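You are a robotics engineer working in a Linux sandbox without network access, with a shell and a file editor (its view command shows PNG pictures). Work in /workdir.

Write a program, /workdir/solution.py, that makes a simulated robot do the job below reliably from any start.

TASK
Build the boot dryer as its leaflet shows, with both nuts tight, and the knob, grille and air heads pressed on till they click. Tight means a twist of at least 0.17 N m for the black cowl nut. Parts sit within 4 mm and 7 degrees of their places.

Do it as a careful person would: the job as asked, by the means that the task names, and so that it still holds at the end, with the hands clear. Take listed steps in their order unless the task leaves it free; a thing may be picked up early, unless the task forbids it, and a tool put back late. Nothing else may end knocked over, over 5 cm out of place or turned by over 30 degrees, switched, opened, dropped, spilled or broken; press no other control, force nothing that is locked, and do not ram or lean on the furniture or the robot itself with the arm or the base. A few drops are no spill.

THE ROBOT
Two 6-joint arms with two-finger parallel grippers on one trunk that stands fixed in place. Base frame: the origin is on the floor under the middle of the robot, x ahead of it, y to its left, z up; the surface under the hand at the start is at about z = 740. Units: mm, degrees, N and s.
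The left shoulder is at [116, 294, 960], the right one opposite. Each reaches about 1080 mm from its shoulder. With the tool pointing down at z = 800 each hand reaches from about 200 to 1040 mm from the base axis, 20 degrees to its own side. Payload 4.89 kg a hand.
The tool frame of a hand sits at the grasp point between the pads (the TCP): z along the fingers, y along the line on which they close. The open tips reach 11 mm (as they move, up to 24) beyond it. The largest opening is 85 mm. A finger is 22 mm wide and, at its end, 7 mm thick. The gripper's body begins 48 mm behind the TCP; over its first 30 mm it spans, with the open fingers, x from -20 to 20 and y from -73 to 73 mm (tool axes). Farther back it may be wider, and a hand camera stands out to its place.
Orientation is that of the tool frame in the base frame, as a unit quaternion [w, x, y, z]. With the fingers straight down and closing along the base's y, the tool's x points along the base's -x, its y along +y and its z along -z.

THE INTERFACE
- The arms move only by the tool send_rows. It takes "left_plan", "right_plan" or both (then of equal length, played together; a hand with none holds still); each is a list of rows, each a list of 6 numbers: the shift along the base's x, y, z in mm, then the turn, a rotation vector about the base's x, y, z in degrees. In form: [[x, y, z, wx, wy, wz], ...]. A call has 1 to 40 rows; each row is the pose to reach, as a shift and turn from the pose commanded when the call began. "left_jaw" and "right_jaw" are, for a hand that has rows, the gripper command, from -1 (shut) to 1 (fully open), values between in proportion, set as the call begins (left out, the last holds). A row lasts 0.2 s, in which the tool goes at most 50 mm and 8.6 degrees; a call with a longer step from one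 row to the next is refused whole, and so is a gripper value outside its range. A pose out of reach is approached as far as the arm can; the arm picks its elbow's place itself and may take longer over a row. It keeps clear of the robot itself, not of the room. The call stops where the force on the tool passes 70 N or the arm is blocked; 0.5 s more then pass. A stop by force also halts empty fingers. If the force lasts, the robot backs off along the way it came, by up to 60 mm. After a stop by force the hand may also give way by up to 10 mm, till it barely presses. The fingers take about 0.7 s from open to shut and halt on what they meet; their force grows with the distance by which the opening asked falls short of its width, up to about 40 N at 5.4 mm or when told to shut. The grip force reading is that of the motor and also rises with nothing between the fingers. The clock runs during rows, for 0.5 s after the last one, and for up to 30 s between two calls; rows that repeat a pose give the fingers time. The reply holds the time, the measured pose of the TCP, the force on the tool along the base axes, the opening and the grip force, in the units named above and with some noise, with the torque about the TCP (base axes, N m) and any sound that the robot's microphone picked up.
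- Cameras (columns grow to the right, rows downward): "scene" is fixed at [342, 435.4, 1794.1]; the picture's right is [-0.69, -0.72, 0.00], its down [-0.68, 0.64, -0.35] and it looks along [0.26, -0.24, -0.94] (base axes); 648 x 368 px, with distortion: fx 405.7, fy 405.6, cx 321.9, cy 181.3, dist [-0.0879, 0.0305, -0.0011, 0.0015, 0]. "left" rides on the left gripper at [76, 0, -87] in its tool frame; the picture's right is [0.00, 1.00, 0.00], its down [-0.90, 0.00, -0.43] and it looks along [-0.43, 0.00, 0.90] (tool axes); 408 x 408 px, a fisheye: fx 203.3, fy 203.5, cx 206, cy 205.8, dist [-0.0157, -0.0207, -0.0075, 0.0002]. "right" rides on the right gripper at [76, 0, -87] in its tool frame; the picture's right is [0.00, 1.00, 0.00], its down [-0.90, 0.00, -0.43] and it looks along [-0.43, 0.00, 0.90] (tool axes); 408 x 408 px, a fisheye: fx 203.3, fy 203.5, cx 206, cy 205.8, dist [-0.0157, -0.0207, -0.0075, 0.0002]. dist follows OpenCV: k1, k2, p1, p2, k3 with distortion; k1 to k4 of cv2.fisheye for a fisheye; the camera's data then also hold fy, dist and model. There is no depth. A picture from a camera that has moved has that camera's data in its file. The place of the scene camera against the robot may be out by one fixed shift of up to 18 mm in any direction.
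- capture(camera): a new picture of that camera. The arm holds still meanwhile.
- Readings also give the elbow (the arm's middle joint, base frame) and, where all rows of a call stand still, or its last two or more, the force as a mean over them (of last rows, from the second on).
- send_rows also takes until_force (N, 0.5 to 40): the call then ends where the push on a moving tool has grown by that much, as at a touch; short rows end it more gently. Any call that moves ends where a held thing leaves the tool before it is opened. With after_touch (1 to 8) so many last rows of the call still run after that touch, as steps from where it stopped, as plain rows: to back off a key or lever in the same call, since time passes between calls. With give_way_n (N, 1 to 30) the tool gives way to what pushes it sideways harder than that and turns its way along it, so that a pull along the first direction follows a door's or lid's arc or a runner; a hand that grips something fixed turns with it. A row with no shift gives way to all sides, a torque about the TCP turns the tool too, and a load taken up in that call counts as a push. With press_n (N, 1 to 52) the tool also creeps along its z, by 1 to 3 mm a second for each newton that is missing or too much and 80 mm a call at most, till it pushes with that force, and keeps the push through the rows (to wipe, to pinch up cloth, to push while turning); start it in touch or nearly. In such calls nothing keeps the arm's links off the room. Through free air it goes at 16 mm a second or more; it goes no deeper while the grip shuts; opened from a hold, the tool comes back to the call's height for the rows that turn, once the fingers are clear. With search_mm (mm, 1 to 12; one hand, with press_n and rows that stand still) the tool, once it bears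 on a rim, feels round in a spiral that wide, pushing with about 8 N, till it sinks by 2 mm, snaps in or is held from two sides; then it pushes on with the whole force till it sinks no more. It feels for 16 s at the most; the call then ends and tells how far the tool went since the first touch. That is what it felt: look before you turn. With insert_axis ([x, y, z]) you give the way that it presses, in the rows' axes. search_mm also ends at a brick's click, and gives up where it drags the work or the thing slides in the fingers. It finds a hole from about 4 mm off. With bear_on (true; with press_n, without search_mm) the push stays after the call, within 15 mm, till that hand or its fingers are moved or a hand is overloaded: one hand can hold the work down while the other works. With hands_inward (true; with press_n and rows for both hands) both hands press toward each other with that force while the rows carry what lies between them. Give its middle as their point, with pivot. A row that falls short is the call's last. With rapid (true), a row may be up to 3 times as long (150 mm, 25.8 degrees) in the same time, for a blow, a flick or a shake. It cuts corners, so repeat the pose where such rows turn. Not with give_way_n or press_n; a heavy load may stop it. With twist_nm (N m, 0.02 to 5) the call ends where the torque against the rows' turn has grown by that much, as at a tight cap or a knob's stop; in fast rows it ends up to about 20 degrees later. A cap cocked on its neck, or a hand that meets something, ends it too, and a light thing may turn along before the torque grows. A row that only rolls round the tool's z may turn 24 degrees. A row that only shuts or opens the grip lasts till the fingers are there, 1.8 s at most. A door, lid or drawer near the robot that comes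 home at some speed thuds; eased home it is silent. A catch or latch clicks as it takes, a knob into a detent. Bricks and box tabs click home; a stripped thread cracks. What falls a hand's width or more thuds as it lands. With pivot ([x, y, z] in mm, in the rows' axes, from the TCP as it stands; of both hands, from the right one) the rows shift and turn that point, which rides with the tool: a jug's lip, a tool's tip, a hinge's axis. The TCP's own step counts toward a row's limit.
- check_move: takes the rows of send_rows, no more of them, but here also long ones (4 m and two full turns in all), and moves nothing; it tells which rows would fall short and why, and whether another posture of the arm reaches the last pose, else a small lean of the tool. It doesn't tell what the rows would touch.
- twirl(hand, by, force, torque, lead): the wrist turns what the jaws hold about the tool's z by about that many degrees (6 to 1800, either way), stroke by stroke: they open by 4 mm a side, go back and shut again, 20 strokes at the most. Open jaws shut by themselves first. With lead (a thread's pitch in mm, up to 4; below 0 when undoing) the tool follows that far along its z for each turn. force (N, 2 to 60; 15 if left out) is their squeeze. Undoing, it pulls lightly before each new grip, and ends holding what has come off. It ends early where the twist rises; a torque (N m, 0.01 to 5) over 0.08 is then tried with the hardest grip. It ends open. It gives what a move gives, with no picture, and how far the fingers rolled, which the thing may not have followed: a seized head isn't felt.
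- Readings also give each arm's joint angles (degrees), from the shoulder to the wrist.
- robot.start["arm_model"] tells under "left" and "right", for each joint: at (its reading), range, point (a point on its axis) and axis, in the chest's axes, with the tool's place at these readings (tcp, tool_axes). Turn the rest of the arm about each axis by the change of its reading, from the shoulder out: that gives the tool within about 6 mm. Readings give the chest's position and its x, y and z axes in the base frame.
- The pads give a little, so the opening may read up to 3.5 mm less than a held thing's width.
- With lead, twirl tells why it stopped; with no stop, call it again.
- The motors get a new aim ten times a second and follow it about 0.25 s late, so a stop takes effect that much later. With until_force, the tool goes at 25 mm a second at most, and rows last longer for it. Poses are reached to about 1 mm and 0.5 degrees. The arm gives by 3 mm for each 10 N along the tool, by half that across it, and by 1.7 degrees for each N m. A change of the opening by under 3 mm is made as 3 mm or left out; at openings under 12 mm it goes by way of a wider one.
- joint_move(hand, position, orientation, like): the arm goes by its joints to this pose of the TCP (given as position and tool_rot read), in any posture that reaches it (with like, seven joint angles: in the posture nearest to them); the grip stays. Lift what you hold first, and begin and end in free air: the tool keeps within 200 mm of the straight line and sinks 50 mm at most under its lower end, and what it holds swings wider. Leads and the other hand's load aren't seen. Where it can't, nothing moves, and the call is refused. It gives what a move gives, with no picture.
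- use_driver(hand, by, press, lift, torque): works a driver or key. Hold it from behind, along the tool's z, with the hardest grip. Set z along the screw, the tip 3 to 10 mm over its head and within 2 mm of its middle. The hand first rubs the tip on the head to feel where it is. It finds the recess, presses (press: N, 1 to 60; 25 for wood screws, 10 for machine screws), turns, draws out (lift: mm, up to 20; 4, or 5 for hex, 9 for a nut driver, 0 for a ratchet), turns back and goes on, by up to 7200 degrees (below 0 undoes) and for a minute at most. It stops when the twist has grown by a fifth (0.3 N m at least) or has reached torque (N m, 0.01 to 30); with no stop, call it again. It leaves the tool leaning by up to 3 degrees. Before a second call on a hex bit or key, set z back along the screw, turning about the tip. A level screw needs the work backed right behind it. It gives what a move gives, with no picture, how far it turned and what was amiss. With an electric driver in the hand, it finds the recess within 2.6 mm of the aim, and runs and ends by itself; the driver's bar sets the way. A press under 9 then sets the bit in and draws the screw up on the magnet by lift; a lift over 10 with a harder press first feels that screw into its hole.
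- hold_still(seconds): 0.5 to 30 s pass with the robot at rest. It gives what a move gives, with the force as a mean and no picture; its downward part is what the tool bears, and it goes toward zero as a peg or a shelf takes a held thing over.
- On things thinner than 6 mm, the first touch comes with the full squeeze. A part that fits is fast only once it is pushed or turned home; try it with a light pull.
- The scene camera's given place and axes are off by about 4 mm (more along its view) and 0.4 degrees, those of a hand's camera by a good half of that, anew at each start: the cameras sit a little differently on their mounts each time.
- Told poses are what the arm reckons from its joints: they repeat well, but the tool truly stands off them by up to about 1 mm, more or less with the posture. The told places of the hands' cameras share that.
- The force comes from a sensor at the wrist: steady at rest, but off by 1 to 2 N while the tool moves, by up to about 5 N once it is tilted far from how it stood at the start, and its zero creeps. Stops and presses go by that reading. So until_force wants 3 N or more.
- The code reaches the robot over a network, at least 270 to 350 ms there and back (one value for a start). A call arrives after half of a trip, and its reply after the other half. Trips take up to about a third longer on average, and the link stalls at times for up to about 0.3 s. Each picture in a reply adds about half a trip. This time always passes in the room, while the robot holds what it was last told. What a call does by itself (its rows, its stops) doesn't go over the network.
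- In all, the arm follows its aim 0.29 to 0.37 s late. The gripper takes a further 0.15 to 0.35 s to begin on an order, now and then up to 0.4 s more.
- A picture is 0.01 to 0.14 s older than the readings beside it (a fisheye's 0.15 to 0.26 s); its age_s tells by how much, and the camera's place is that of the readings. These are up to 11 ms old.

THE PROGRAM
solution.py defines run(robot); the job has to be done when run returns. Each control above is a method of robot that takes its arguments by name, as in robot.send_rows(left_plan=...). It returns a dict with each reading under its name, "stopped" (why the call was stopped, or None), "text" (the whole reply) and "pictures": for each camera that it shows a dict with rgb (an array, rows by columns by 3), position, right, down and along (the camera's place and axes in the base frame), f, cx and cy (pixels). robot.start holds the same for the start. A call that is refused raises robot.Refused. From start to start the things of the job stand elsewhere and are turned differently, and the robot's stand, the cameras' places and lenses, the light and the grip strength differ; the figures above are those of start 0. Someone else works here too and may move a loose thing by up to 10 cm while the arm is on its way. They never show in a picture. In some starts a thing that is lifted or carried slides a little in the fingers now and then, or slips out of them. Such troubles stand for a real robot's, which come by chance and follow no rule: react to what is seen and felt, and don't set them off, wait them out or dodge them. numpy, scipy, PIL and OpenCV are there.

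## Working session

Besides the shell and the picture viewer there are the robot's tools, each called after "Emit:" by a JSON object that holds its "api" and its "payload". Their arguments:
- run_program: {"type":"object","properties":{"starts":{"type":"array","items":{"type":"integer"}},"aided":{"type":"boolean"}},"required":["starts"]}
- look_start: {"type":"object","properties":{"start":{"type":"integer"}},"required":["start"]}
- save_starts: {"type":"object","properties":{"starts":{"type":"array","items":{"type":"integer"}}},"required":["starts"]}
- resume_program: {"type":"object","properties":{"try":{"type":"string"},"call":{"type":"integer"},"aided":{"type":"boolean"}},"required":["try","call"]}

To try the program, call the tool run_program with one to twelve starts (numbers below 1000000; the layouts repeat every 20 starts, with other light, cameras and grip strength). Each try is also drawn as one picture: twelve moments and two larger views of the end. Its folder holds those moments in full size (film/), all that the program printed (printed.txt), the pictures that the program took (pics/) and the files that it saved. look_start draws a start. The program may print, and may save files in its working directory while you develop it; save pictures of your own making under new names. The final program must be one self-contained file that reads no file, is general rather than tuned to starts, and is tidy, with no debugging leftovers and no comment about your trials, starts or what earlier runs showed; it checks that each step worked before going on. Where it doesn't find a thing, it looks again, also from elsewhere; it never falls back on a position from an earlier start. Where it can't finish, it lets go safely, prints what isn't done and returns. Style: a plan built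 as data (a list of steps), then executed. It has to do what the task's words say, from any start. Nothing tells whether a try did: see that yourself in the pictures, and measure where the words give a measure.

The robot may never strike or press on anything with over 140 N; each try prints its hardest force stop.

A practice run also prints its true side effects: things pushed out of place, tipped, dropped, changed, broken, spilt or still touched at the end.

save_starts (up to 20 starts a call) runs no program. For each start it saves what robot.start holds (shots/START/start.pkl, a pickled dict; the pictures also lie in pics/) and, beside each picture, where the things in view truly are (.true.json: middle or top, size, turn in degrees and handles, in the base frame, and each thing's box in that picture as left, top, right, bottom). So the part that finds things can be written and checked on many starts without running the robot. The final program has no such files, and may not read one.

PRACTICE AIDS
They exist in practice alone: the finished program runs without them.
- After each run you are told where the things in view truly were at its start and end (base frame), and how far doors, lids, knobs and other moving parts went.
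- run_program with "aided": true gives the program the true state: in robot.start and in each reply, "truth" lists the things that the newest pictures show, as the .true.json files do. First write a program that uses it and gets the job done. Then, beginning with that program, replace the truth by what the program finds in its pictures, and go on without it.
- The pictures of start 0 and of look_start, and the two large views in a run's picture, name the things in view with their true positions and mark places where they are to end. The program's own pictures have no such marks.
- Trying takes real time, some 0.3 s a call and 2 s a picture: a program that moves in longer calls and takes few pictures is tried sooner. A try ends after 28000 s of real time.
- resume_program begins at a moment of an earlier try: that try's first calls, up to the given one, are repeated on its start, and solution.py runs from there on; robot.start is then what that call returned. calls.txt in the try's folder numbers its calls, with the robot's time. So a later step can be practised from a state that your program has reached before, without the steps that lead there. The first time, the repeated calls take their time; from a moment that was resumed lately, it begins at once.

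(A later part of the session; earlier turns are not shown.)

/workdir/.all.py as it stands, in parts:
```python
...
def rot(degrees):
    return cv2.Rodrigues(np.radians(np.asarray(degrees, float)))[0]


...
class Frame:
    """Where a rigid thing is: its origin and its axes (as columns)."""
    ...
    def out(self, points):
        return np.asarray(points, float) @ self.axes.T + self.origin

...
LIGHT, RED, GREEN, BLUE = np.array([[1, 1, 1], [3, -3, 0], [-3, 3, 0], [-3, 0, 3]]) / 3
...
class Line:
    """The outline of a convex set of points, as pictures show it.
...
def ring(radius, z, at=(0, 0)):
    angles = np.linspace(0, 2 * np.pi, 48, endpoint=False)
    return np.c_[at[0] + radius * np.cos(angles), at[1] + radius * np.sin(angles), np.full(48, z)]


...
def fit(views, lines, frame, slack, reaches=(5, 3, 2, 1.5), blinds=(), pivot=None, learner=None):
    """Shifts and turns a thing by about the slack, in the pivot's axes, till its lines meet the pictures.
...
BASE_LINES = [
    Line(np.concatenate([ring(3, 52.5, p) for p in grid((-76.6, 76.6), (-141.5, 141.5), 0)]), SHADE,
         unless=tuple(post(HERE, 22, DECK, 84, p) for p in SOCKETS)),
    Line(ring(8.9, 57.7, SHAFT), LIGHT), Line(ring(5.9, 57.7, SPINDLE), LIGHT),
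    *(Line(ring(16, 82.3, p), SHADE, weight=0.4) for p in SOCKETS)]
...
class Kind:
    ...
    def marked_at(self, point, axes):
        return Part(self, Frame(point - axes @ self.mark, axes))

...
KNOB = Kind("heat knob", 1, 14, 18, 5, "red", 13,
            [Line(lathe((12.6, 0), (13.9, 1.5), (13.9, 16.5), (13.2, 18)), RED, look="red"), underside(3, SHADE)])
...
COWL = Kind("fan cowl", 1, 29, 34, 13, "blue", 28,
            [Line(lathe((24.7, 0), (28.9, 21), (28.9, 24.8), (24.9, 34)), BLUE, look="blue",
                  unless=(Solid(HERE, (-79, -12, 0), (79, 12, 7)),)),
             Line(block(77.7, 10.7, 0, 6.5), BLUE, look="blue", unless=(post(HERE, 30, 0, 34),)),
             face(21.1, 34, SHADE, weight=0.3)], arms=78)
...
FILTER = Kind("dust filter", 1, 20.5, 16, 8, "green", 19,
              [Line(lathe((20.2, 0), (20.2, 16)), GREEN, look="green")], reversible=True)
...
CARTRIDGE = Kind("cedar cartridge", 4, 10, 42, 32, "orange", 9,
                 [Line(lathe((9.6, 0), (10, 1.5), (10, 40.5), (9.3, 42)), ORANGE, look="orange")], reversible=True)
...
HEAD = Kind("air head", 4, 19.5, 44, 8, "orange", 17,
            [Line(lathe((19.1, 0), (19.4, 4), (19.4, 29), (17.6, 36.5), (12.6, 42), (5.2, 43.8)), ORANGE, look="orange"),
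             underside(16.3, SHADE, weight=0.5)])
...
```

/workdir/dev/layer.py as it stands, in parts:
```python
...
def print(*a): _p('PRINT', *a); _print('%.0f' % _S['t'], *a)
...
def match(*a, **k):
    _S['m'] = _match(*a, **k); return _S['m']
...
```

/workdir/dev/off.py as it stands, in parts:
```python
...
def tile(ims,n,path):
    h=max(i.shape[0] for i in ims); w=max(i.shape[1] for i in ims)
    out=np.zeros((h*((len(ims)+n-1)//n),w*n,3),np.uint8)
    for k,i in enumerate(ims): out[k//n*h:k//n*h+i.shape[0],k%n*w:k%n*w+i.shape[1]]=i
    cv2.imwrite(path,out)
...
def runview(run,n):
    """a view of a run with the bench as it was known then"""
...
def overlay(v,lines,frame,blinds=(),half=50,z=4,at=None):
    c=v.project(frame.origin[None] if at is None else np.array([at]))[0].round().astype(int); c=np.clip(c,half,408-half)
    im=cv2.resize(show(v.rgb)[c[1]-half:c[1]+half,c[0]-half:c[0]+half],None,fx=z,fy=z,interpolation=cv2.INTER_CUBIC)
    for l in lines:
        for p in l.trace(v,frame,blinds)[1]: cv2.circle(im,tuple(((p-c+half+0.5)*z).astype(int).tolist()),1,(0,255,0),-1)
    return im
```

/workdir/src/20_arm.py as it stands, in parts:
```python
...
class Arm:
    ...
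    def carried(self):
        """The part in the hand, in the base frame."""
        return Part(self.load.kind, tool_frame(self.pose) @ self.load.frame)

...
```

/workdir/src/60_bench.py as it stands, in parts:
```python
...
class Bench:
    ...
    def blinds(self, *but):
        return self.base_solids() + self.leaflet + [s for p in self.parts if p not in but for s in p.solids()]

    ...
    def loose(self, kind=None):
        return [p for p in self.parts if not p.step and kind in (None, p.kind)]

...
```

Emit:
{"api": "run_program", "payload": {"starts": [117,119,100,101], "aided": true}}

```text
start 117: the program ran to its end; ended at 1509 s after 659 calls; force stops 0; side effects: none; picture: runs/017_start117/film.png
truly, at the start (base frame, mm): fan wheel middle [583.0, -62.0, 747.0], turned -89.0 degrees; fan cowl middle [531.0, 227.0, 757.0], turned -88.0 degrees; dust filter middle [733.0, 364.0, 748.0], turned 91.0 degrees; cedar cartridge middle [444.0, 297.0, 761.0], turned 128.0 degrees; long air tube middle [457.0, 236.0, 810.0], turned -79.0 degrees; cedar cartridge middle [449.0, -21.0, 761.0], turned -120.0 degrees; long air tube middle [868.0, -109.0, 810.0], turned -124.0 degrees; cedar cartridge middle [709.0, 442.0, 761.0], turned 1.0 degrees; short air tube middle [509.0, 359.0, 785.0], turned 38.0 degrees; cedar cartridge middle [612.0, -118.0, 761.0], turned 144.0 degrees; short air tube middle [471.0, -198.0, 785.0], turned -33.0 degrees; fan grille middle [514.0, 13.0, 749.0], turned 92.0 degrees; heat knob middle [620.0, 371.0, 749.0], turned 21.0 degrees; black cowl nut middle [579.0, 476.0, 747.0], turned -116.0 degrees; black cowl nut middle [710.0, -40.0, 747.0], turned 114.0 degrees; air head middle [455.0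, 464.0, 762.0], turned 17.0 degrees
truly, at the end (base frame, mm): fan cowl middle [633.0, 186.0, 812.0], turned -90.0 degrees; dust filter middle [632.0, 185.0, 826.0], turned 93.0 degrees; long air tube middle [718.0, 187.0, 871.0], turned -79.0 degrees; long air tube middle [718.0, 262.0, 871.0], turned -125.0 degrees; short air tube middle [717.0, 39.0, 846.0], turned 38.0 degrees; short air tube middle [717.0, 114.0, 846.0], turned -32.0 degrees; fan grille middle [633.0, 186.0, 830.0], turned 101.0 degrees; heat knob middle [633.0, 39.0, 806.0], turned 179.0 degrees; black cowl nut middle [633.0, 252.0, 808.0], turned -140.0 degrees; black cowl nut middle [633.0, 120.0, 808.0], turned 92.0 degrees; air head middle [718.0, 262.0, 949.0], turned -9.0 degrees; air head middle [717.0, 114.0, 899.0], turned -90.0 degrees; air head middle [718.0, 187.0, 949.0], turned 177.0 degrees; air head middle [717.0, 39.0, 899.0], turned 89.0 degrees; boot dryer base middle [673.0, 151.0, 780.0], turned -90.0 degrees; dryer leaflet middle [955.0, 161.0, 873.0], turned -95.0 degrees
57 Trying again: the heat knob slipped out of the fingers.
134 Trying again: the heat knob did not go on.
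184 Trying again: the heat knob is not seen on its place.
279 Trying again: the heat knob is not seen on its place.
358 Trying again: the heat knob did not go on.
388 Trying again: the heat knob did not go on.
438 Trying again: the heat knob is not seen on its place.
1390 Trying again: the air head slipped out of the fingers.
1509 The boot dryer is built.

start 119: the program ran to its end; ended at 1246 s after 477 calls; force stops 0; side effects: none; picture: runs/017_start119/film.png
truly, at the start (base frame, mm): fan wheel middle [703.0, -34.0, 747.0], turned 129.0 degrees; fan cowl middle [470.0, -103.0, 757.0], turned -4.0 degrees; dust filter middle [536.0, 360.0, 748.0], turned 24.0 degrees; cedar cartridge middle [682.0, 389.0, 761.0], turned 79.0 degrees; long air tube middle [703.0, 463.0, 810.0], turned 19.0 degrees; cedar cartridge middle [604.0, -168.0, 761.0], turned -164.0 degrees; long air tube middle [788.0, 228.0, 810.0], turned -58.0 degrees; cedar cartridge middle [482.0, 284.0, 761.0], turned 36.0 degrees; short air tube middle [685.0, 542.0, 785.0], turned -175.0 degrees; cedar cartridge middle [753.0, -127.0, 761.0], turned 30.0 degrees; short air tube middle [545.0, 152.0, 785.0], turned -88.0 degrees; fan grille middle [508.0, 51.0, 749.0], turned 142.0 degrees; heat knob middle [470.0, 568.0, 749.0], turned 48.0 degrees; black cowl nut middle [510.0, 230.0, 747.0], turned 93.0 degrees; black cowl nut middle [805.0, -63.0, 747.0], turned 68.0 degrees; air head middle [763.0, 496.0, 762.0], turned -12.0 degrees
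truly, at the end (base frame, mm): fan cowl middle [633.0, 236.0, 812.0], turned -90.0 degrees; dust filter middle [633.0, 236.0, 826.0], turned 26.0 degrees; long air tube middle [718.0, 312.0, 871.0], turned 20.0 degrees; long air tube middle [717.0, 238.0, 871.0], turned -59.0 degrees; short air tube middle [717.0, 164.0, 846.0], turned 180.0 degrees; short air tube middle [717.0, 89.0, 846.0], turned -89.0 degrees; fan grille middle [633.0, 236.0, 830.0], turned 137.0 degrees; heat knob middle [633.0, 89.0, 806.0], turned 62.0 degrees; black cowl nut middle [633.0, 302.0, 808.0], turned 71.0 degrees; black cowl nut middle [633.0, 170.0, 808.0], turned 44.0 degrees; air head middle [718.0, 312.0, 949.0], turned -13.0 degrees; air head middle [717.0, 164.0, 899.0], turned 2.0 degrees; air head middle [717.0, 238.0, 949.0], turned -67.0 degrees; air head middle [717.0, 89.0, 899.0], turned 71.0 degrees; brass thumb nut middle [469.0, -384.0, 747.0], turned 90.0 degrees; heel riser middle [551.0, -756.0, 746.0], turned -90.0 degrees
870 Trying again: the short air tube did not go on.
902 Trying again: the short air tube did not go on.
990 Trying again: the long air tube did not go on.
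1021 Trying again: the long air tube did not go on.
1246 The boot dryer is built.

start 100: the program ran to its end; ended at 1020 s after 401 calls; force stops 0; side effects: none; picture: runs/017_start100/film.png
truly, at the start (base frame, mm): fan wheel middle [469.0, 29.0, 747.0], turned -73.0 degrees; fan cowl middle [539.0, 391.0, 757.0], turned 4.0 degrees; dust filter middle [817.0, 467.0, 748.0], turned 79.0 degrees; cedar cartridge middle [499.0, 510.0, 761.0], turned 33.0 degrees; long air tube middle [746.0, 476.0, 810.0], turned -175.0 degrees; cedar cartridge middle [851.0, -211.0, 761.0], turned -33.0 degrees; long air tube middle [506.0, -123.0, 810.0], turned -129.0 degrees; cedar cartridge middle [912.0, 379.0, 761.0], turned 115.0 degrees; short air tube middle [769.0, 351.0, 785.0], turned 112.0 degrees; cedar cartridge middle [730.0, -111.0, 761.0], turned -101.0 degrees; short air tube middle [654.0, -64.0, 785.0], turned 167.0 degrees; fan grille middle [430.0, -93.0, 749.0], turned -112.0 degrees; heat knob middle [504.0, 249.0, 749.0], turned 53.0 degrees; black cowl nut middle [486.0, 117.0, 747.0], turned 89.0 degrees; black cowl nut middle [734.0, -46.0, 747.0], turned 54.0 degrees; air head middle [515.0, 182.0, 762.0], turned -162.0 degrees
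truly, at the end (base frame, mm): fan cowl middle [634.0, 185.0, 812.0], turned 90.0 degrees; dust filter middle [633.0, 185.0, 826.0], turned 77.0 degrees; long air tube middle [718.0, 261.0, 871.0], turned -175.0 degrees; long air tube middle [718.0, 187.0, 871.0], turned -128.0 degrees; short air tube middle [718.0, 40.0, 846.0], turned 113.0 degrees; cedar cartridge middle [696.0, -43.0, 750.0], turned -56.0 degrees; short air tube middle [718.0, 114.0, 846.0], turned 167.0 degrees; fan grille middle [634.0, 185.0, 830.0], turned -112.0 degrees; heat knob middle [633.0, 38.0, 806.0], turned 53.0 degrees; black cowl nut middle [633.0, 251.0, 808.0], turned 67.0 degrees; black cowl nut middle [633.0, 119.0, 808.0], turned 31.0 degrees; air head middle [718.0, 40.0, 899.0], turned -162.0 degrees; air head middle [718.0, 261.0, 949.0], turned 148.0 degrees; air head middle [718.0, 187.0, 949.0], turned -160.0 degrees; air head middle [718.0, 114.0, 899.0], turned -29.0 degrees; boot dryer base middle [673.0, 151.0, 780.0], turned -90.0 degrees
646 Trying again: the cedar cartridge slipped out of the fingers.
1019 The boot dryer is built.

start 101: the program ran to its end; ended at 2632 s after 1087 calls; force stops 0; side effects: none; picture: runs/017_start101/film.png
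truly, at the start (base frame, mm): fan wheel middle [455.0, 28.0, 747.0], turned -11.0 degrees; fan cowl middle [524.0, 84.0, 757.0], turned -91.0 degrees; dust filter middle [539.0, 295.0, 748.0], turned -68.0 degrees; cedar cartridge middle [880.0, 426.0, 761.0], turned -121.0 degrees; long air tube middle [723.0, 467.0, 810.0], turned 29.0 degrees; cedar cartridge middle [776.0, -120.0, 761.0], turned 78.0 degrees; long air tube middle [686.0, -81.0, 810.0], turned -170.0 degrees; cedar cartridge middle [566.0, 410.0, 761.0], turned 50.0 degrees; short air tube middle [724.0, 354.0, 785.0], turned -18.0 degrees; cedar cartridge middle [835.0, -90.0, 761.0], turned -147.0 degrees; short air tube middle [640.0, -154.0, 785.0], turned 55.0 degrees; fan grille middle [544.0, -91.0, 749.0], turned -149.0 degrees; heat knob middle [457.0, 107.0, 749.0], turned -170.0 degrees; black cowl nut middle [471.0, 475.0, 747.0], turned 140.0 degrees; black cowl nut middle [579.0, -195.0, 747.0], turned 128.0 degrees; air head middle [507.0, 412.0, 762.0], turned -55.0 degrees
truly, at the end (base frame, mm): fan cowl middle [633.0, 185.0, 812.0], turned -90.0 degrees; long air tube middle [510.0, 155.0, 810.0], turned 29.0 degrees; cedar cartridge middle [718.0, 39.0, 816.0], turned 79.0 degrees; long air tube middle [686.0, -81.0, 810.0], turned -170.0 degrees; cedar cartridge middle [718.0, 113.0, 816.0], turned 55.0 degrees; short air tube middle [541.0, -69.0, 785.0], turned -18.0 degrees; cedar cartridge middle [718.0, 188.0, 816.0], turned -148.0 degrees; short air tube middle [640.0, -154.0, 785.0], turned 55.0 degrees; fan grille middle [633.0, 185.0, 830.0], turned -149.0 degrees; heat knob middle [633.0, 38.0, 806.0], turned -170.0 degrees; black cowl nut middle [633.0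, 251.0, 808.0], turned 116.0 degrees; black cowl nut middle [633.0, 119.0, 808.0], turned 105.0 degrees; air head middle [575.0, 377.0, 762.0], turned -56.0 degrees; air head middle [486.0, -189.0, 762.0], turned -120.0 degrees; air head middle [511.0, 282.0, 762.0], turned 180.0 degrees; air head middle [441.0, -114.0, 762.0], turned -90.0 degrees
962 Trying again: the cedar cartridge could not be taken.
1199 Trying again: the cedar cartridge could not be taken.
1438 Trying again: the cedar cartridge could not be taken.
1672 Trying again: the cedar cartridge could not be taken.
1910 Trying again: the cedar cartridge could not be taken.
2144 Trying again: the cedar cartridge could not be taken.
2383 Trying again: the cedar cartridge could not be taken.
2621 Stopped: the cedar cartridge could not be taken.
2632 Not done: cedar cartridge, short air tube, short air tube, long air tube, long air tube, air head, air head, air head, air head
```

```bash
cd /workdir && show(){ awk -v a=$2 -v b=$3 '$1>=a && $1<=b' runs/$1/log.txt | grep -v "lower err" | cut -c1-210; }; echo 100; show 017_start100 625 670; echo 117; show 017_start117 37 500
```

```text
100
   627 #186   locate v39 [-0.1  0.   0. ] tilt 0.0 m 0.94/0.64
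   627 #186   inspect v39 fan grille score 0.95 h 2.7 true [0.3 0.  0.9] t0
   627 #186 STEP 7 cedar cartridge
   641 #193      until_f=5 z 796.1 F [0.7, -0.2, 0.2] Mz 0.02 gap 32.4 | None | None 
   642 #194   pick True cedar cartridge [ 730.9 -112.3  761. ] tilt 0 hand [ 730.5 -112.3  796.2  -75.     0.2   -0.1] gap 20.0 true [-0.9  1.3  0. ] t0
   646 #196       z 928.2 F [-0.2, -0.1, -0.2] Mz 0.01 gap 0.0 | stopped in row 10 (left hand): the held thing left the tool | thud 
   646 #196 PRINT Trying again: the cedar cartridge slipped out of the fingers.
   647 #197 STEP 7 cedar cartridge
   649 #199   locate v42 [ 0.3 -0.3  0. ] tilt 0.0 m 0.96/0.60
   649 #199   inspect v42 cedar cartridge score 0.00 h 0.1 true [-22.8 -81.7 -65.1] t90
   656 #204   locate v43 [0.  0.8 0. ] tilt 0.0 m 0.96/0.67
   656 #204   inspect v43 cedar cartridge score 0.00 h 0.0 true [-22.8 -82.5 -65.1] t90
   656 #204 STEP 8 cedar cartridge
117
    52 #34      until_f=5 z 768.6 F [0.0, -0.3, 0.5] Mz 0.02 gap 40.4 | None | None 
    54 #35   pick True heat knob [620.4 372.3 749. ] tilt 0 hand [620.8 371.9 768.7  90.4  -0.    0.2] gap 27.6 true [ 0.6 -1.3  0. ] t0
    57 #37       z 888.2 F [0.0, 0.1, -0.1] Mz -0.01 gap 0.0 | stopped in row 8 (left hand): the held thing left the tool | thud 
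    57 #37 PRINT Trying again: the heat knob slipped out of the fingers.
    58 #38   search ['heat knob']
    62 #42   suspect v11 heat knob [633.1 373.8 749. ] axis [  -0.   -0. -100.] m 0.97 true [-0.1 -1.8  0. ] t180
    90 #56   FOUND v14 heat knob [632.8 372.7 751.6] axis [ -1.  -0. 100.] tilt 0 m 0.98 true [ 0.2 -0.7 -2.6] t180
    90 #56   searched []
    90 #56 STEP 0 heat knob
   103 #63      until_f=5 z 770.9 F [0.2, 0.0, 0.3] Mz 0.02 gap 40.4 | None | None 
   104 #64   pick True heat knob [633.  373.5 751.6] tilt 0 hand [632.9 373.7 770.9 105.   -0.2   0.1] gap 27.2 true [ 0.  -1.5 -2.6] t180
   109 #67   load v17 slid [-0.1  0.1  0.9] turn [-0. -0. -0.] m 0.89 true [ 0.2 -1.6 -1.9] t180
   109 #67   locate v17 [ 0.4 -1.4  0. ] tilt 0.0 m 0.92/0.47
   114 #70      until_f=6 z 837.8 F [-0.1, 0.0, 1.4] Mz 0.0 gap 27.2 | stopped in row 6 (left hand): touch | None 
   116 #71      until_f=12 z 837.8 F [-0.4, 0.0, 1.8] Mz 0.0 gap 27.2 | stopped in row 6 (left hand): touch | None 
   134 #72      press_n=8 search_=4 insert_=[0, 0, -1] z 837.3 F [-1.7, -2.1, 8.0] Mz -0.01 gap 27.2 | None | None {'the left tool went since the first touch': [-0.3, 0.7, -0.6]}
   134 #72 PRINT Trying again: the heat knob did not go on.
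   135 #73   put down heat knob
   141 #77   load v18 slid [ 0.3  0.1 -1.4] turn [-0.   0.1 -0. ] m 0.96 true [-0.2 -0.5 -2.2] t180
   145 #79      until_f=4 z 770.4 F [0.5, -0.1, 0.9] Mz 0.01 gap 27.2 | stopped in row 7 (left hand): touch | None 
   148 #81   laid [606.2 377.5 749. ] slope 0 hand [606.  378.2 840.8 104.8  -0.2  -0. ]
   148 #81 STEP 0 heat knob
   159 #88      until_f=5 z 768.4 F [0.1, 0.0, 0.1] Mz 0.0 gap 39.3 | None | None 
   161 #89   pick True heat knob [605.6 378.9 749. ] tilt 0 hand [605.6 379.1 768.7 104.8   0.3  -0.2] gap 27.6 true [ 0.4 -1.9 -0. ] t179
   165 #92   load v21 slid [ 0.2  0.2 -1.2] turn [-0.  0. -0.] m 0.94 true [ 0.  -2.1 -0.5] t179
   165 #92   locate v21 [ 0.6 -1.4  0. ] tilt 0.0 m 0.92/0.48
   171 #95      until_f=6 z 835.4 F [-0.2, -0.3, 1.2] Mz 0.01 gap 27.6 | stopped in row 7 (left hand): touch | None 
   174 #96      until_f=28 z 835.4 F [-0.8, -0.2, 2.2] Mz 0.0 gap 27.6 | stopped in row 11 (left hand): touch | None 
   177 #99   locate v22 [ 0.2 -0.2  0. ] tilt 0.0 m 0.92/0.50
   177 #99   inspect v22 heat knob score 0.05 h -0.9 true [-12.1  -2.4   4.1] t135
   184 #104   locate v23 [-0.  -0.1  0. ] tilt 0.0 m 0.93/0.39
   184 #104   inspect v23 heat knob score 0.06 h -0.3 true [-12.1  -2.3   4.1] t135
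   184 #104 PRINT Trying again: the heat knob is not seen on its place.
   188 #106   search ['heat knob']
   196 #111   suspect v24 heat knob [620.9  35.5 809. ] axis [83. 55. -0.] m 0.88 true [1.1 0.5 1. ] t135
   219 #125   FOUND v27 heat knob [621.4  36.7 812.2] axis [-73. -13.  67.] tilt 48 m 0.96 true [ 0.6 -0.7 -2.2] t135
   219 #125   searched []
   219 #125 STEP 0 heat knob
   234 #132      until_f=5 z 826.2 F [2.4, -0.6, 0.7] Mz 0.06 gap 40.0 | None | None 
   235 #133   pick True heat knob [622.4  36.8 812.2] tilt 48 hand [608.4  34.4 826.2   8.3   6.9 -44.5] gap 27.9 true [-0.4  0.2 -2.2] t135
   239 #136   load v30 slid [0.9 0.1 0.2] turn [-0.   0.5  0. ] m 0.97 true [-0.7 -0.1 -1.4] t177
   239 #136   locate v30 [0.2 0.1 0. ] tilt 0.0 m 0.96/0.53
   245 #139      until_f=6 z 837.3 F [-0.1, -0.1, 0.8] Mz 0.0 gap 27.9 | stopped in row 6 (left hand): touch | None 
   247 #140      until_f=12 z 837.3 F [0.3, -0.2, 0.4] Mz 0.0 gap 27.9 | stopped in row 6 (left hand): touch | None 
   264 #141      press_n=8 search_=4 insert_=[0, 0, -1] z 836.8 F [-2.8, 2.2, 10.3] Mz -0.02 gap 27.9 | None | None {'the left tool went since the first touch': [0.5, 0.7, -0.6]}
   267 #142      until_f=28 z 835.3 F [-1.2, 1.1, 6.8] Mz -0.02 gap 27.9 | stopped in row 12 (left hand): touch | None 
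   272 #145   locate v31 [-0.2  0.2  0. ] tilt 0.0 m 0.96/0.52
   272 #145   inspect v31 heat knob score 0.11 h -0.1 true [-3.1 11.4  4.1] t135
   279 #150   locate v32 [-0.  -0.4  0. ] tilt 0.0 m 0.91/0.38
   279 #150   inspect v32 heat knob score 0.16 h 6.4 true [-3.1 11.7  4.1] t135
   279 #150 PRINT Trying again: the heat knob is not seen on its place.
   282 #152   search ['heat knob']
   291 #157   suspect v33 heat knob [629.6  49.6 809. ] axis [56. 83. -0.] m 0.73 true [1.4 0.4 1. ] t135
   314 #171   FOUND v36 heat knob [630.6  50.1 812. ] axis [-17.  66.  73.] tilt 43 m 0.93 true [ 0.4 -0.1 -2. ] t135
   314 #171   searched []
   314 #171 STEP 0 heat knob
   328 #178      until_f=5 z 825.4 F [1.8, 0.5, -1.1] Mz -0.11 gap 40.0 | None | None 
   329 #179   pick True heat knob [630.3  51.2 812. ] tilt 43 hand [626.5  64.5 825.4 107.5 -42.9 -13.4] gap 27.9 true [ 0.7 -1.2 -2. ] t134
   333 #182   load v39 slid [-0.9  0.1 -0.1] turn [-0.  -0.4  0. ] m 0.92 true [ 0.4 -0.9 -2.9] t177
   333 #182   locate v39 [-0.   0.4  0. ] tilt 0.0 m 0.91/0.47
   338 #185      until_f=6 z 838.1 F [-0.3, 0.0, 0.9] Mz 0.0 gap 27.9 | stopped in row 6 (left hand): touch | None 
   340 #186      until_f=12 z 838.1 F [0.2, -0.2, 0.8] Mz 0.0 gap 27.9 | stopped in row 6 (left hand): touch | None 
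   358 #187      press_n=8 search_=4 insert_=[0, 0, -1] z 837.1 F [-2.4, -1.8, 9.2] Mz -0.02 gap 27.6 | None | None {'the left tool went since the first touch': [-0.8, 0.6, -1.0]}
   358 #187 PRINT Trying again: the heat knob did not go on.
   359 #188 STEP 0 heat knob
   363 #192   load v40 slid [-0.2  0.1  0. ] turn [-0.  -0.1  0. ] m 0.93 true [ 0.1 -1.3 -2.4] t179
   363 #192   locate v40 [ 0.  -0.2  0. ] tilt 0.0 m 0.92/0.47
   368 #195      until_f=6 z 837.2 F [0.4, -0.1, 1.0] Mz 0.0 gap 27.6 | stopped in row 6 (left hand): touch | None 
   370 #196      until_f=12 z 837.2 F [-0.5, -0.4, 1.0] Mz -0.02 gap 27.6 | stopped in row 6 (left hand): touch | None 
   388 #197      press_n=8 search_=4 insert_=[0, 0, -1] z 836.7 F [-2.2, -1.9, 9.0] Mz -0.03 gap 27.2 | None | None {'the left tool went since the first touch': [-0.6, 0.6, -0.4]}
   388 #197 PRINT Trying again: the heat knob did not go on.
   390 #198   put down heat knob
   395 #202   load v41 slid [ 0.  -0.1 -1.3] turn [0. 0. 0.] m 0.96 true [ 0.5 -0.7 -2.3] t180
   399 #204      until_f=4 z 769.6 F [0.5, -0.6, 0.5] Mz 0.01 gap 27.2 | stopped in row 7 (left hand): touch | None 
   402 #206   laid [605.5 377.7 749. ] slope 0 hand [605.3 378.  839.7 135.1  -1.6  -1.8]
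   402 #206 STEP 0 heat knob
   413 #213      until_f=5 z 768.3 F [0.4, -0.5, 0.2] Mz 0.0 gap 39.3 | None | None 
   415 #214   pick True heat knob [605.1 378.7 749. ] tilt 0 hand [605.1 378.2 768.5 135.1  -0.1  -0.1] gap 27.6 true [ 0.9 -1.7 -0. ] t178
   419 #217   load v44 slid [ 0.6  0.1 -0.9] turn [-0.   0.2 -0. ] m 0.96 true [ 1.8 -1.3 -0.7] t178
   419 #217   locate v44 [ 0.2 -1.3  0. ] tilt 0.0 m 0.93/0.62
   425 #220      until_f=6 z 835.3 F [0.4, -0.2, 0.5] Mz 0.0 gap 27.6 | stopped in row 6 (left hand): touch | None 
   428 #221      until_f=28 z 835.1 F [0.0, -0.6, 1.8] Mz 0.0 gap 27.9 | stopped in row 11 (left hand): touch | None 
   431 #224   locate v45 [0.1 0.3 0. ] tilt 0.0 m 0.93/0.71
   431 #224   inspect v45 heat knob score 0.00 h 8.0 true [24.6 10.4  3.1] t90
   438 #229   locate v46 [ 0.5 -0.2  0. ] tilt 0.0 m 0.90/0.38
   438 #229   inspect v46 heat knob score 0.00 h 8.0 true [24.1 10.7  3.1] t90
   438 #229 PRINT Trying again: the heat knob is not seen on its place.
   442 #231   search ['heat knob']
   451 #236   suspect v47 heat knob [654.4  47.8 809. ] axis [-100.   -8.   -0.] m 0.63 true [ 3.6  1.2 -0. ] t90
   474 #250   FOUND v50 heat knob [657.9  49.8 811.1] axis [-91. -42.  -2.] tilt 91 m 0.83 true [ 0.1 -0.8 -2.1] t90
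   474 #250   searched []
   474 #250 STEP 0 heat knob
   488 #257      until_f=5 z 820.4 F [3.5, -0.9, 2.8] Mz 0.22 gap 40.4 | None | None 
   490 #258   pick True heat knob [659.   50.1 811.1] tilt 91 hand [639.7  41.3 820.3  25.5  25.7 -54.2] gap 27.6 true [-1.  -0.1 -1.1] t89
   490 #258   put down heat knob
   497 #262   load v53 slid [0.6 0.1 0.3] turn [-0. -0.  0.] m 0.96 true [-1.4 -0.3  1.4] t2
```

```bash
cd /workdir && show(){ awk -v a=$2 -v b=$3 '$1>=a && $1<=b' runs/$1/log.txt | cut -c1-210; }; echo 119; show 017_start119 845 940; echo 101; show 017_start101 700 800 | grep -v "lower err"; echo 117; show 017_start117 1380 1480 | grep -v "lower err"
```

```text
119
   851 #292      until_f=6 z 898.2 F [-0.3, 0.1, 1.9] Mz -0.04 gap 28.7 | stopped in row 16 (left hand): touch | None 
   851 #292     lower err [ 0.7 -0.2] -> [-0.2 -0.3 13.6]
   853 #293      until_f=12 z 898.2 F [-0.1, -0.2, 1.4] Mz -0.03 gap 28.7 | stopped in row 6 (left hand): touch | None 
   853 #293     lower err [-0.2 -0.3] -> [-0.1 -0.5 14.6]
   870 #294      press_n=8 search_=4 insert_=[0, 0, -1] z 897.8 F [3.0, 5.8, 8.3] Mz -0.1 gap 28.7 | None | None {'the left tool went since the first touch': [-0.6, -2.3, -0.6]}
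   870 #294 PRINT Trying again: the short air tube did not go on.
   872 #295 STEP 12 short air tube
   874 #298   load v63 slid [-0.4  0.  -0.7] turn [-0.1  2.6 -0. ] m 0.73 true [ 0.5 -0.  -9.5] t3
   874 #298   locate v63 [0.1 0.1 0. ] tilt 0.0 m 0.95/0.40
   883 #301      until_f=6 z 897.8 F [0.1, -0.4, 0.7] Mz -0.02 gap 28.7 | stopped in row 16 (left hand): touch | None 
   883 #301     lower err [0.6 0.6] -> [-0.2 -0.3 13.6]
   885 #302      until_f=12 z 897.8 F [-0.1, -0.3, 1.3] Mz -0.02 gap 28.7 | stopped in row 6 (left hand): touch | None 
   885 #302     lower err [-0.2 -0.3] -> [-0.1 -0.5 14.6]
   902 #303      press_n=8 search_=4 insert_=[0, 0, -1] z 897.5 F [8.4, 1.6, 8.4] Mz -0.05 gap 29.3 | None | None {'the left tool went since the first touch': [-2.9, -0.8, -0.4]}
   902 #303 PRINT Trying again: the short air tube did not go on.
   904 #304   put down short air tube
   909 #308   load v64 slid [ 0.5 -0.2 -1. ] turn [-0.1  0.5  0. ] m 0.67 true [ 0.5  0.  -9.2] t3
   913 #310      until_f=4 z 836.2 F [-0.2, -0.7, 1.1] Mz -0.04 gap 29.3 | stopped in row 3 (left hand): touch | None 
   913 #310     lower err [-0.4 -0.1] -> [-0.1 -0.1 15.1]
   916 #312   laid [510.5 364.  785. ] slope 0 hand [ 509.4  360.   905.7 -105.3   17.4   -4.4]
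   916 #312 STEP 12 short air tube
   927 #319      until_f=5 z 825.0 F [0.0, 0.0, 0.9] Mz -0.03 gap 41.2 | None | None 
   927 #319     lower err [-0.1 -0.2] -> [ 0.2 -0.  -0.1]
   929 #320   pick True short air tube [511.7 364.8 785. ] tilt 0 hand [ 512.   364.8  825.2 -105.    -0.3    0. ] gap 28.7 true [ 0.3  0.2 -0. ] t0
   933 #323   load v67 slid [ 1.4  0.3 -2.7] turn [ 0.  -0.7 -0. ] m 0.94 true [-0.5  0.7 -2.7] t0
   933 #323   locate v67 [ 0.1 -0.   0. ] tilt 0.0 m 0.96/0.57
101
   700 #223      until_f=6 z 856.5 F [0.4, 0.2, -0.2] Mz 0.01 gap 19.6 | stopped in row 15 (left hand): touch | None 
   703 #226   locate v48 [0.2 0.2 0. ] tilt 0.0 m 0.97/0.72
   703 #226   inspect v48 cedar cartridge score 0.73 h 1.8 true [-0.3  1.5 -0.2] t0
   703 #226 STEP 10 cedar cartridge
   728 #233      until_f=5 z 877.9 F [-1.0, -0.4, 0.3] Mz -0.02 gap 42.4 | None | None 
   731 #234   pick True long air tube [723.  465.4 810. ] tilt 0 hand [724.3 460.  878.  -75.2  21.7   6. ] gap 29.3 true [-1.   1.6  0. ] t0
   731 #234   put down long air tube
   737 #238   load v51 slid [ 1.1  0.  -1. ] turn [-0.  -0.3  0. ] m 0.69 true [ 0.2  1.5 -1. ] t1
   742 #240      until_f=4 z 877.9 F [-1.2, -0.5, 0.5] Mz -0.04 gap 29.3 | stopped in row 8 (left hand): touch | None 
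   745 #242   laid [509.8 153.5 810. ] slope 0 hand [511.4 147.4 948.1 -74.7  22.2   6.1]
   766 #248      until_f=5 z 825.4 F [0.1, -0.6, -0.4] Mz 0.02 gap 41.2 | None | None 
   768 #249   pick True short air tube [723.6 351.7 785. ] tilt 0 hand [723.6 351.7 825.5 -75.2   0.1  -0.1] gap 30.0 true [-0.6  1.3  0. ] t0
   768 #249   put down short air tube
   775 #253   load v54 slid [ 1.2 -0.  -2.3] turn [ 0.1 -0.4  0. ] m 0.81 true [ 0.2  0.8 -1.7] t0
   780 #255      until_f=4 z 825.7 F [-0.2, -0.4, 1.4] Mz 0.01 gap 30.0 | stopped in row 8 (left hand): touch | None 
   783 #257   laid [541.8 -69.8 785. ] slope 0 hand [541.8 -71.2 895.8 -75.2   0.5   0.1]
117
  1384 #588      until_f=5 z 771.4 F [0.3, 0.1, 1.7] Mz 0.0 gap 50.8 | None | None 
  1387 #589   pick True air head [454.7 463.4 762. ] tilt 0 hand [455.4 459.8 771.7 -90.2  15.    0.1] gap 38.7 true [1.3 0.6 0. ] t0
  1390 #591       z 1022.3 F [0.5, 0.2, 1.4] Mz -0.02 gap 0.0 | stopped in row 11 (left hand): the held thing left the tool | thud 
  1390 #591 PRINT Trying again: the air head slipped out of the fingers.
  1392 #592   search ['air head']
  1399 #596   suspect v124 air head [609.8 529.1 759.5] axis [ 21. -98.  -0.] m 0.94 true [ 0.2 -0.1 -0.5] t95
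  1411 #604   FOUND v126 air head [609.7 530.1 759.5] axis [ 26. -97.  -0.] tilt 90 m 0.89 true [ 0.3 -1.1 -0.5] t95
  1411 #604   searched []
  1411 #604 STEP 17 air head
  1424 #611      until_f=5 z 773.4 F [0.5, -0.3, 2.6] Mz 0.0 gap 51.2 | None | None 
  1426 #612   pick True air head [727.7 501.3 762. ] tilt 0 hand [729.4 495.1 773.2 105.1  29.    7.9] gap 38.7 true [-117.7   27.7   -3. ] t95
  1431 #615   load v129 slid [-0.1  0.2 -1.6] turn [-0.  -0.2 -0. ] m 0.89 true [-108.3  343.  -254.3] t95
  1431 #615   locate v129 [ 0.1  1.  -0. ] tilt 0.5 m 0.95/0.41
  1436 #618      until_f=6 z 968.7 F [0.1, -0.3, 2.2] Mz -0.06 gap 38.7 | stopped in row 7 (left hand): touch | None 
  1440 #619      until_f=28 z 959.9 F [-1.0, -0.3, 19.4] Mz -0.06 gap 38.7 | None | snap 
  1444 #623   locate v130 [ 1.  -3.3 -0. ] tilt 1.6 m 0.95/0.38
  1444 #623   inspect v130 air head score 0.70 h 4.7 true [-108.3  341.8 -189.9] t95
  1444 #623 STEP 18 air head
  1456 #629      until_f=5 z 769.4 F [0.3, -0.5, 4.1] Mz -0.06 gap 51.2 | None | None 
  1458 #630   pick True air head [608.6 530.7 759.5] tilt 90 hand [612.1 521.1 769.5 107.6  43.2  13.2] gap 38.7 true [ 1.4 -2.7 -0.5] t95
  1458 #630   put down air head
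  1465 #634   load v133 slid [-0.1  0.3 -0.4] turn [ 0.  -5.1 -0. ] m 0.64 true [ 0.5 -0.4  2. ] t4
  1470 #636      until_f=4 z 769.2 F [2.1, 1.2, -1.8] Mz -0.16 gap 38.7 | stopped in row 10 (left hand): touch | None 
  1473 #638   laid [510.5 -37.6 762. ] slope 0 hand [507.9 -27.9 839.2 105.1 -48.3 -13.4]
```

```bash
cd /workdir && grep -n "load v\|pick" runs/017_start119/log.txt | sed -n 23,36p | cut -c1-200; cat > dev/t45.py <<'E'
exec(open('/workdir/dev/lab.py').read())
run='017_start117'; ims=[]
for ns,c in (((12,13,14),(633,372,749)),((25,26,27),(622,36,810))):
    vs=[runview(run,n) for n in ns]
    for v in vs:
        p=KNOB.marked_at(np.array(c,float),rot([180,0,0])); ims.append(overlay(v,KNOB.lines if c[2]<800 else [],p.frame,half=30,z=5,at=c))
        if c[2]<800:
            f=fit([v],KNOB.lines,p.frame,(2,2,2,0,0,0)); print(v.n,v.arm.pose,f.origin-p.frame.origin,[np.round(match([v],[l],g)[0],2) for g in (p.frame,f) for l in KNOB.lines[:1]],[np.round(match([v],[l,Line(ring(1,500),RED,weight=1e-6)],g)[0],2) for g in (p.frame,f) for l in KNOB.lines[1:]])
run='017_start119'
for n in (62,63,64,67,71,72):
    v=runview(run,n)
    if v.arm.load: p=v.arm.carried(); ims.append(overlay(v,p.kind.lines,p.frame,half=75,z=2,at=p.frame.out([0,0,p.kind.height-25])))
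tile(ims,6,'/workdir/pics/dbg.png')
E
python dev/t45.py; cat dev/t26.py
```

```text
135:   772 #252   pick True cedar cartridge [ 754.6 -127.8  761. ] tilt 0 hand [ 754.  -128.3  795.7  -45.    -0.    -0.4] gap 19.7 true [-1.6  0.8  0. ] t1
136:   778 #255   load v54 slid [-0.2  0.2 -0.7] turn [-0.1  0.3 -0. ] m 0.88 true [-1.1  0.6 -0.2] t1
145:   804 #269   pick True short air tube [546.  150.9 785. ] tilt 0 hand [546.2 150.7 825.3 -44.9   0.    0.1] gap 29.3 true [-1.   1.1  0. ] t0
146:   808 #272   load v58 slid [ 0.8  0.1 -1.7] turn [-0.1 -0.3 -0. ] m 0.70 true [-0.5  0.3 -1.7] t0
155:   836 #285   pick True short air tube [684.8 541.2 785. ] tilt 0 hand [ 683.5  535.6  827.7 -105.3   21.7   -6. ] gap 29.6 true [0.2 0.8 0. ] t0
156:   842 #289   load v62 slid [-0.2 -0.2 -0.4] turn [-0.1  1.3  0. ] m 0.68 true [ 0.2 -0.5 -9. ] t3
165:   874 #298   load v63 slid [-0.4  0.  -0.7] turn [-0.1  2.6 -0. ] m 0.73 true [ 0.5 -0.  -9.5] t3
174:   909 #308   load v64 slid [ 0.5 -0.2 -1. ] turn [-0.1  0.5  0. ] m 0.67 true [ 0.5  0.  -9.2] t3
181:   929 #320   pick True short air tube [511.7 364.8 785. ] tilt 0 hand [ 512.   364.8  825.2 -105.    -0.3    0. ] gap 28.7 true [ 0.3  0.2 -0. ] t0
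182:   933 #323   load v67 slid [ 1.4  0.3 -2.7] turn [ 0.  -0.7 -0. ] m 0.94 true [-0.5  0.7 -2.7] t0
191:   959 #337   pick True long air tube [788.3 227.  810. ] tilt 0 hand [ 788.7  227.   874.7 -105.     0.    -0.3] gap 29.3 true [-0.3  1.   0. ] t0
192:   962 #340   load v71 slid [-0. -0. -0.] turn [0. 0. 0.] m 0.11 true [  0.3   0.5 -19.3] t1
201:   994 #349   load v72 slid [-0. -0. -0.] turn [0. 0. 0.] m 0.10 true [  0.    1.1 -16.9] t0
210:  1028 #359   load v73 slid [-0. -0. -0.] turn [0. 0. 0.] m 0.10 true [ -0.2   0.7 -15.5] t0
12 [ 633.2   374.    813.2  -109.95    0.16   -0.03] [-0.17  0.47  2.31] [np.float64(0.77), np.float64(0.89)] [np.float64(0.41), np.float64(0.42)]
13 [633.3  373.7  813.4   -0.12  -0.03 -24.71] [-0.13  0.76  2.77] [np.float64(0.36), np.float64(0.98)] [np.float64(0.71), np.float64(0.38)]
14 [633.2  373.3  812.7  110.28  23.6    8.62] [-0.22  0.7   3.13] [np.float64(0.32), np.float64(0.98)] [np.float64(0.33), np.float64(0.32)]
from off import *
def play(b,arm,step,out):
    """offline fetch + seat"""
    name=step.kind.name.split()[-1]
    for _ in range(10):
        if not arm.load:
            parts=b.loose(step.kind); sl={p:g for p in parts for g in islice(grasps(b,arm,p,step.lean),1)}
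            if sl: part=min(sl,key=lambda p:slant(p,sl[p])); g=sl[part]
            else:
                for part in parts+sorted(b.loose(),key=lambda p:math.dist(p.middle,parts[0].middle))[1:4]:
                    g=next((g for l in (45,135,180) for g in grasps(b,arm,part,l)),None)
                    if g is not None: break
                else: out.append('NOGRASP '+name); b.parts.remove(parts[0]); return False
            if not sl or slant(part,g)>1: out.append(f'{part.kind.name.split()[-1]}{"" if sl else "*"} s{slant(part,g):.0f} t{np.linalg.norm(g[4:]):.0f}')
            arm.gap=arm.grasped=part.width(attitude(g)[:,1]); arm.load=clamped(part,tool_frame(g),arm.gap); b.parts.remove(part); arm.pose=g
        elif arm.load.kind is step.kind and 180-arm.load.frame.tilt<step.lean+5 and (s:=next(seatings(b,arm,step),None)) is not None:
            if next(routes(b,arm,s,arm.gap,s[2]+step.depth+HOVER),None) is None: out.append('NOROUTE '+name)
            arm.pose=raised(s,60); arm.load=None; return True
        else:
            p=next(parkings(b,arm),None)
            if p is None: out.append('NOPLACE '+name); arm.load=None; return False
            if next(routes(b,arm,p,arm.gap,p[2]+30),None) is None: out.append('NOROUTE2 '+name)
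            arm.pose=p; b.parts.append(arm.carried()); out.append(f'->{b.parts[-1].frame.tilt:.0f}'); arm.load=None; arm.pose=raised(p,70)
    out.append('LOOP'); arm.load=None; return False
def bench_of(k):
    A,st,vs,B,Lf,bl=scene(k); vs=vs[2:]
    b=Bench(B); b.measure_room(vs); b.update(vs); b.measure_clutter(vs); return b,A['left']
if __name__=='__main__':
  for k in map(int,sys.argv[1:]):
    b,arm=bench_of(k); out=[]; t=time.time()
    for step in PLAN:
        play(b,arm,step,out); b.parts.append(Part(step.kind,b.seat(step),step))
    print(k,round(time.time()-t),'s','; '.join(out),flush=True)
```

View /workdir/pics/dbg.png

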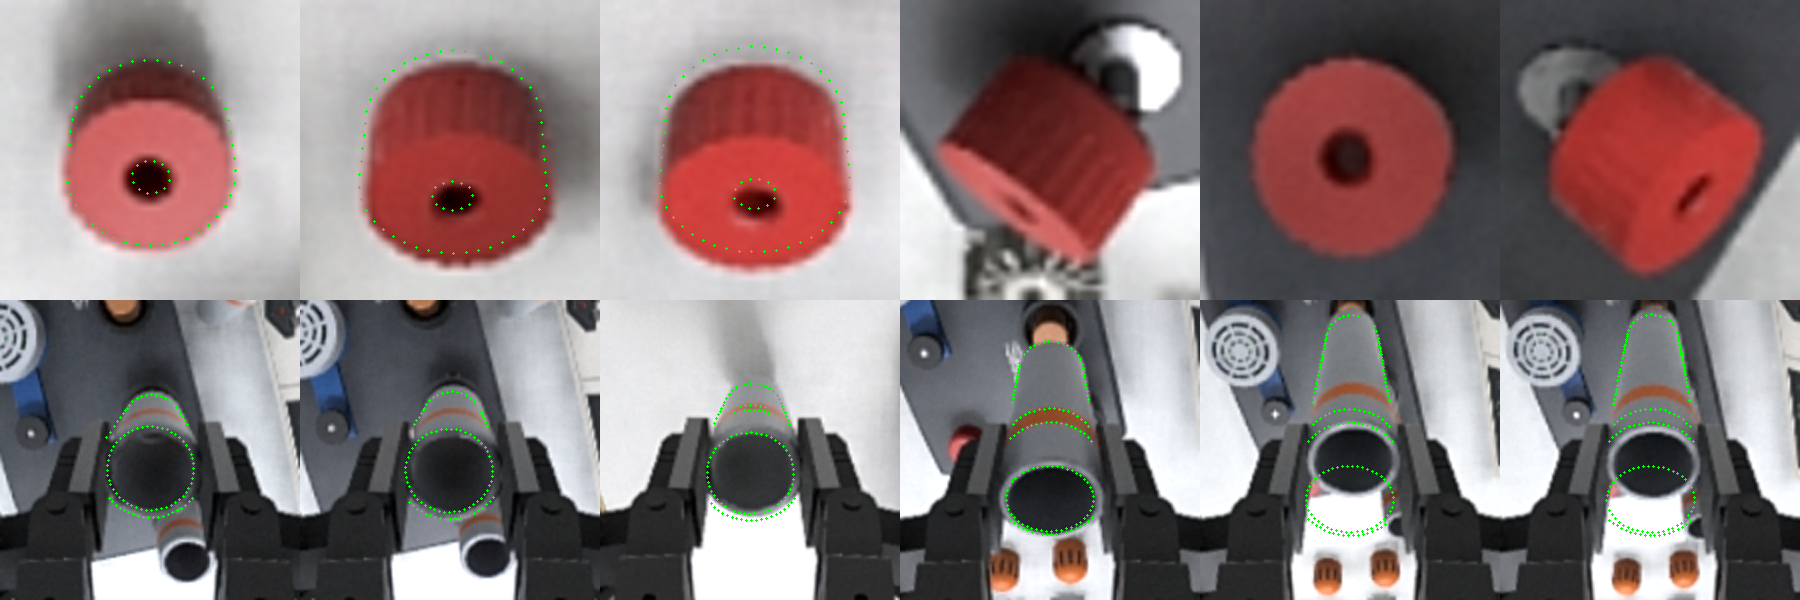

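```bash
cd /workdir && cat > dev/t46.py <<'E'
exec(open('/workdir/dev/lab.py').read())
for run in sys.argv[1:]:
    vs=[runview(run,n) for n in range(0,42)]; arm=vs[-1].arm; m0=arm.mount.copy(); b=vs[9].bench
    for v in vs: v.arm=arm
    close=[v for v in vs[9:] if math.dist(v.eye,b.base.out([0,0,55]))<260]
    print(run,'mount',m0,'base',b.base.origin,len(close))
    for name,views,slack in (('survey free z',vs[:9],5),('close',close,1),('all',vs[:9]+close,1),('all free z',vs[:9]+close,5),('all fixed z',vs[:9]+close,0)):
        arm.mount=m0.copy(); start=Frame(np.r_[b.base.origin[:2],740],b.base.axes)
        f=fit(views,BASE_LINES,start,(20,20,slack,0,0,5),(3,2,1.5,1.5),learner=arm); print('   ',name,arm.mount,f.origin)
    # z error of upright loose parts in pick views, with the survey's mount
    arm.mount=m0; dz=[]
    for v in vs[9:]:
        for p in v.bench.loose():
            if p.kind in (KNOB,FILTER,HEAD,COWL,CARTRIDGE) and math.dist(p.middle,v.eye)<210:
                f=fit([v],p.kind.lines,p.frame,(5,5,5,0,0,0),(4,3,2,1.5),v.bench.blinds(p))
                if match([v],p.kind.lines,f,v.bench.blinds(p))[0]>0.8: dz.append((p.kind.name[-4:],round(f.origin[2]-740,1)))
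    print('    dz',np.median([d[1] for d in dz]),[f'{a} {b}' for a,b in dz[:9]])
E
export OMP_NUM_THREADS=1; python dev/t46.py 017_start117 017_start119 015_start103 > dev/a.txt & sleep 1; python dev/t46.py 017_start100 017_start101 015_start116 > dev/b.txt; wait; cat dev/a.txt dev/b.txt
```

```text
017_start117 mount [ 0.25  1.96 -2.    0.07  0.03  0.03] base [673.88 149.95 739.88] 24
    survey free z [ 0.25  1.95 -1.98  0.07  0.03  0.03] [673.88 149.95 739.85]
    close [ 0.62  0.67 -2.03 -0.11 -0.01 -0.17] [673.65 150.25 739.25]
    all [ 0.2   0.71 -2.25 -0.14  0.07 -0.03] [673.79 150.12 739.62]
    all free z [ 0.21  0.69 -2.22 -0.14  0.07 -0.03] [673.79 150.12 739.59]
    all fixed z [ 0.14  1.   -2.49 -0.12  0.08 -0.02] [673.8 150.1 740. ]
    dz 0.8 ['knob 2.0', 'head -1.2', 'idge 2.5', 'lter -0.3', 'cowl 0.9', 'lter 0.0', 'lter 0.4', 'knob 4.5', 'lter -0.5']
017_start119 mount [ 0.2   3.31 -0.44  0.03 -0.1  -0.1 ] base [674.35 199.45 740.08] 14
    survey free z [ 0.2   3.33 -0.47  0.02 -0.1  -0.09] [674.35 199.45 740.12]
    close [ 0.37  3.77 -0.32  0.08 -0.08 -0.39] [674.06 200.13 739.61]
    all [ 0.16  3.94 -0.69  0.12 -0.05 -0.13] [674.23 199.73 740.23]
    all free z [ 0.17  3.98 -0.78  0.11 -0.05 -0.13] [674.23 199.73 740.34]
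    all fixed z [ 0.15  3.86 -0.49  0.12 -0.05 -0.13] [674.24 199.72 740.  ]
    dz 1.2 ['head 1.1', 'knob 1.4', 'head 1.7', 'cowl 1.1', 'head 2.1', 'idge 2.0', 'idge -0.2', 'knob 2.4', 'head 2.1']
015_start103 mount [ 0.52 -0.11 -2.86  0.13  0.14  0.01] base [473.21 298.94 740.17] 16
    survey free z [ 0.53 -0.07 -2.93  0.13  0.13  0.01] [473.21 298.94 740.26]
    close [-0.2   0.13 -1.67  0.26  0.41 -0.06] [472.51 299.48 738.47]
    all [ 0.2   0.27 -2.84  0.24  0.22 -0.02] [472.93 299.03 739.84]
    all free z [ 0.2   0.26 -2.81  0.24  0.22 -0.02] [472.92 299.03 739.8 ]
    all fixed z [ 0.2   0.33 -2.99  0.24  0.22 -0.02] [472.92 299.04 740.  ]
    dz 1.55 ['head 0.5', 'idge 1.7', 'knob 2.3', 'head 1.3', 'idge 0.8', 'cowl 1.9', 'idge 1.7', 'head 1.5', 'idge -0.2']
017_start100 mount [ 1.08  0.12 -0.18  0.14 -0.16  0.04] base [674.25 149.48 739.12] 15
    survey free z [ 1.07 -0.    0.09  0.15 -0.16  0.04] [674.26 149.47 738.79]
    close [ 0.42  1.14 -1.08  0.29  0.06  0.04] [673.87 149.97 739.83]
    all [ 0.9   0.64 -0.43  0.25 -0.09  0.05] [673.94 149.78 739.3 ]
    all free z [ 0.9   0.59 -0.22  0.26 -0.09  0.06] [673.95 149.78 739.07]
    all fixed z [ 0.92  0.83 -1.08  0.21 -0.09  0.05] [673.93 149.79 740.  ]
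    dz -0.1 ['knob 0.9', 'head -0.1', 'head -0.2', 'idge 0.7', 'cowl 0.3', 'head -0.1', 'idge -1.8', 'head 0.4', 'lter -2.2']
017_start101 mount [ 2.47 -1.58  0.5   0.05  0.01 -0.07] base [673.69 148.95 740.17] 17
    survey free z [ 2.46 -1.56  0.45  0.05  0.01 -0.07] [673.69 148.95 740.23]
    close [ 2.52 -1.5   1.71  0.18  0.07 -0.16] [673.2  149.51 738.91]
    all [ 2.44 -1.11  0.71  0.18  0.05 -0.08] [673.37 149.26 739.96]
    all free z [ 2.44 -1.11  0.72  0.19  0.05 -0.08] [673.37 149.26 739.95]
    all fixed z [ 2.44 -1.1   0.69  0.18  0.05 -0.09] [673.37 149.26 740.  ]
    dz 1.6 ['cowl 1.6', 'knob 2.7', 'head 2.2', 'cowl 2.2', 'cowl 2.1', 'head 2.6', 'head 0.5', 'head 0.4', 'idge 1.4']
015_start116 mount [ 1.38  1.36 -7.38  0.17  0.07  0.06] base [574.46 199.59 740.39] 14
    survey free z [ 1.38  1.41 -7.52  0.16  0.07  0.06] [574.46 199.59 740.56]
    close [ 1.96  2.1  -6.13  0.38  0.01  0.32] [573.7  200.2  739.23]
    all [ 1.48  2.31 -7.63  0.33  0.07  0.04] [574.19 199.89 740.64]
    all free z [ 1.49  2.4  -7.89  0.32  0.07  0.05] [574.17 199.91 740.94]
    all fixed z [ 1.43  2.07 -7.09  0.35  0.08  0.04] [574.22 199.86 740.  ]
    dz 1.2000000000000002 ['idge 0.6', 'knob 1.4', 'idge 0.4', 'idge 2.1', 'cowl 2.3', 'idge -0.2', 'idge 2.6', 'head 0.2', 'idge 1.9']
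```

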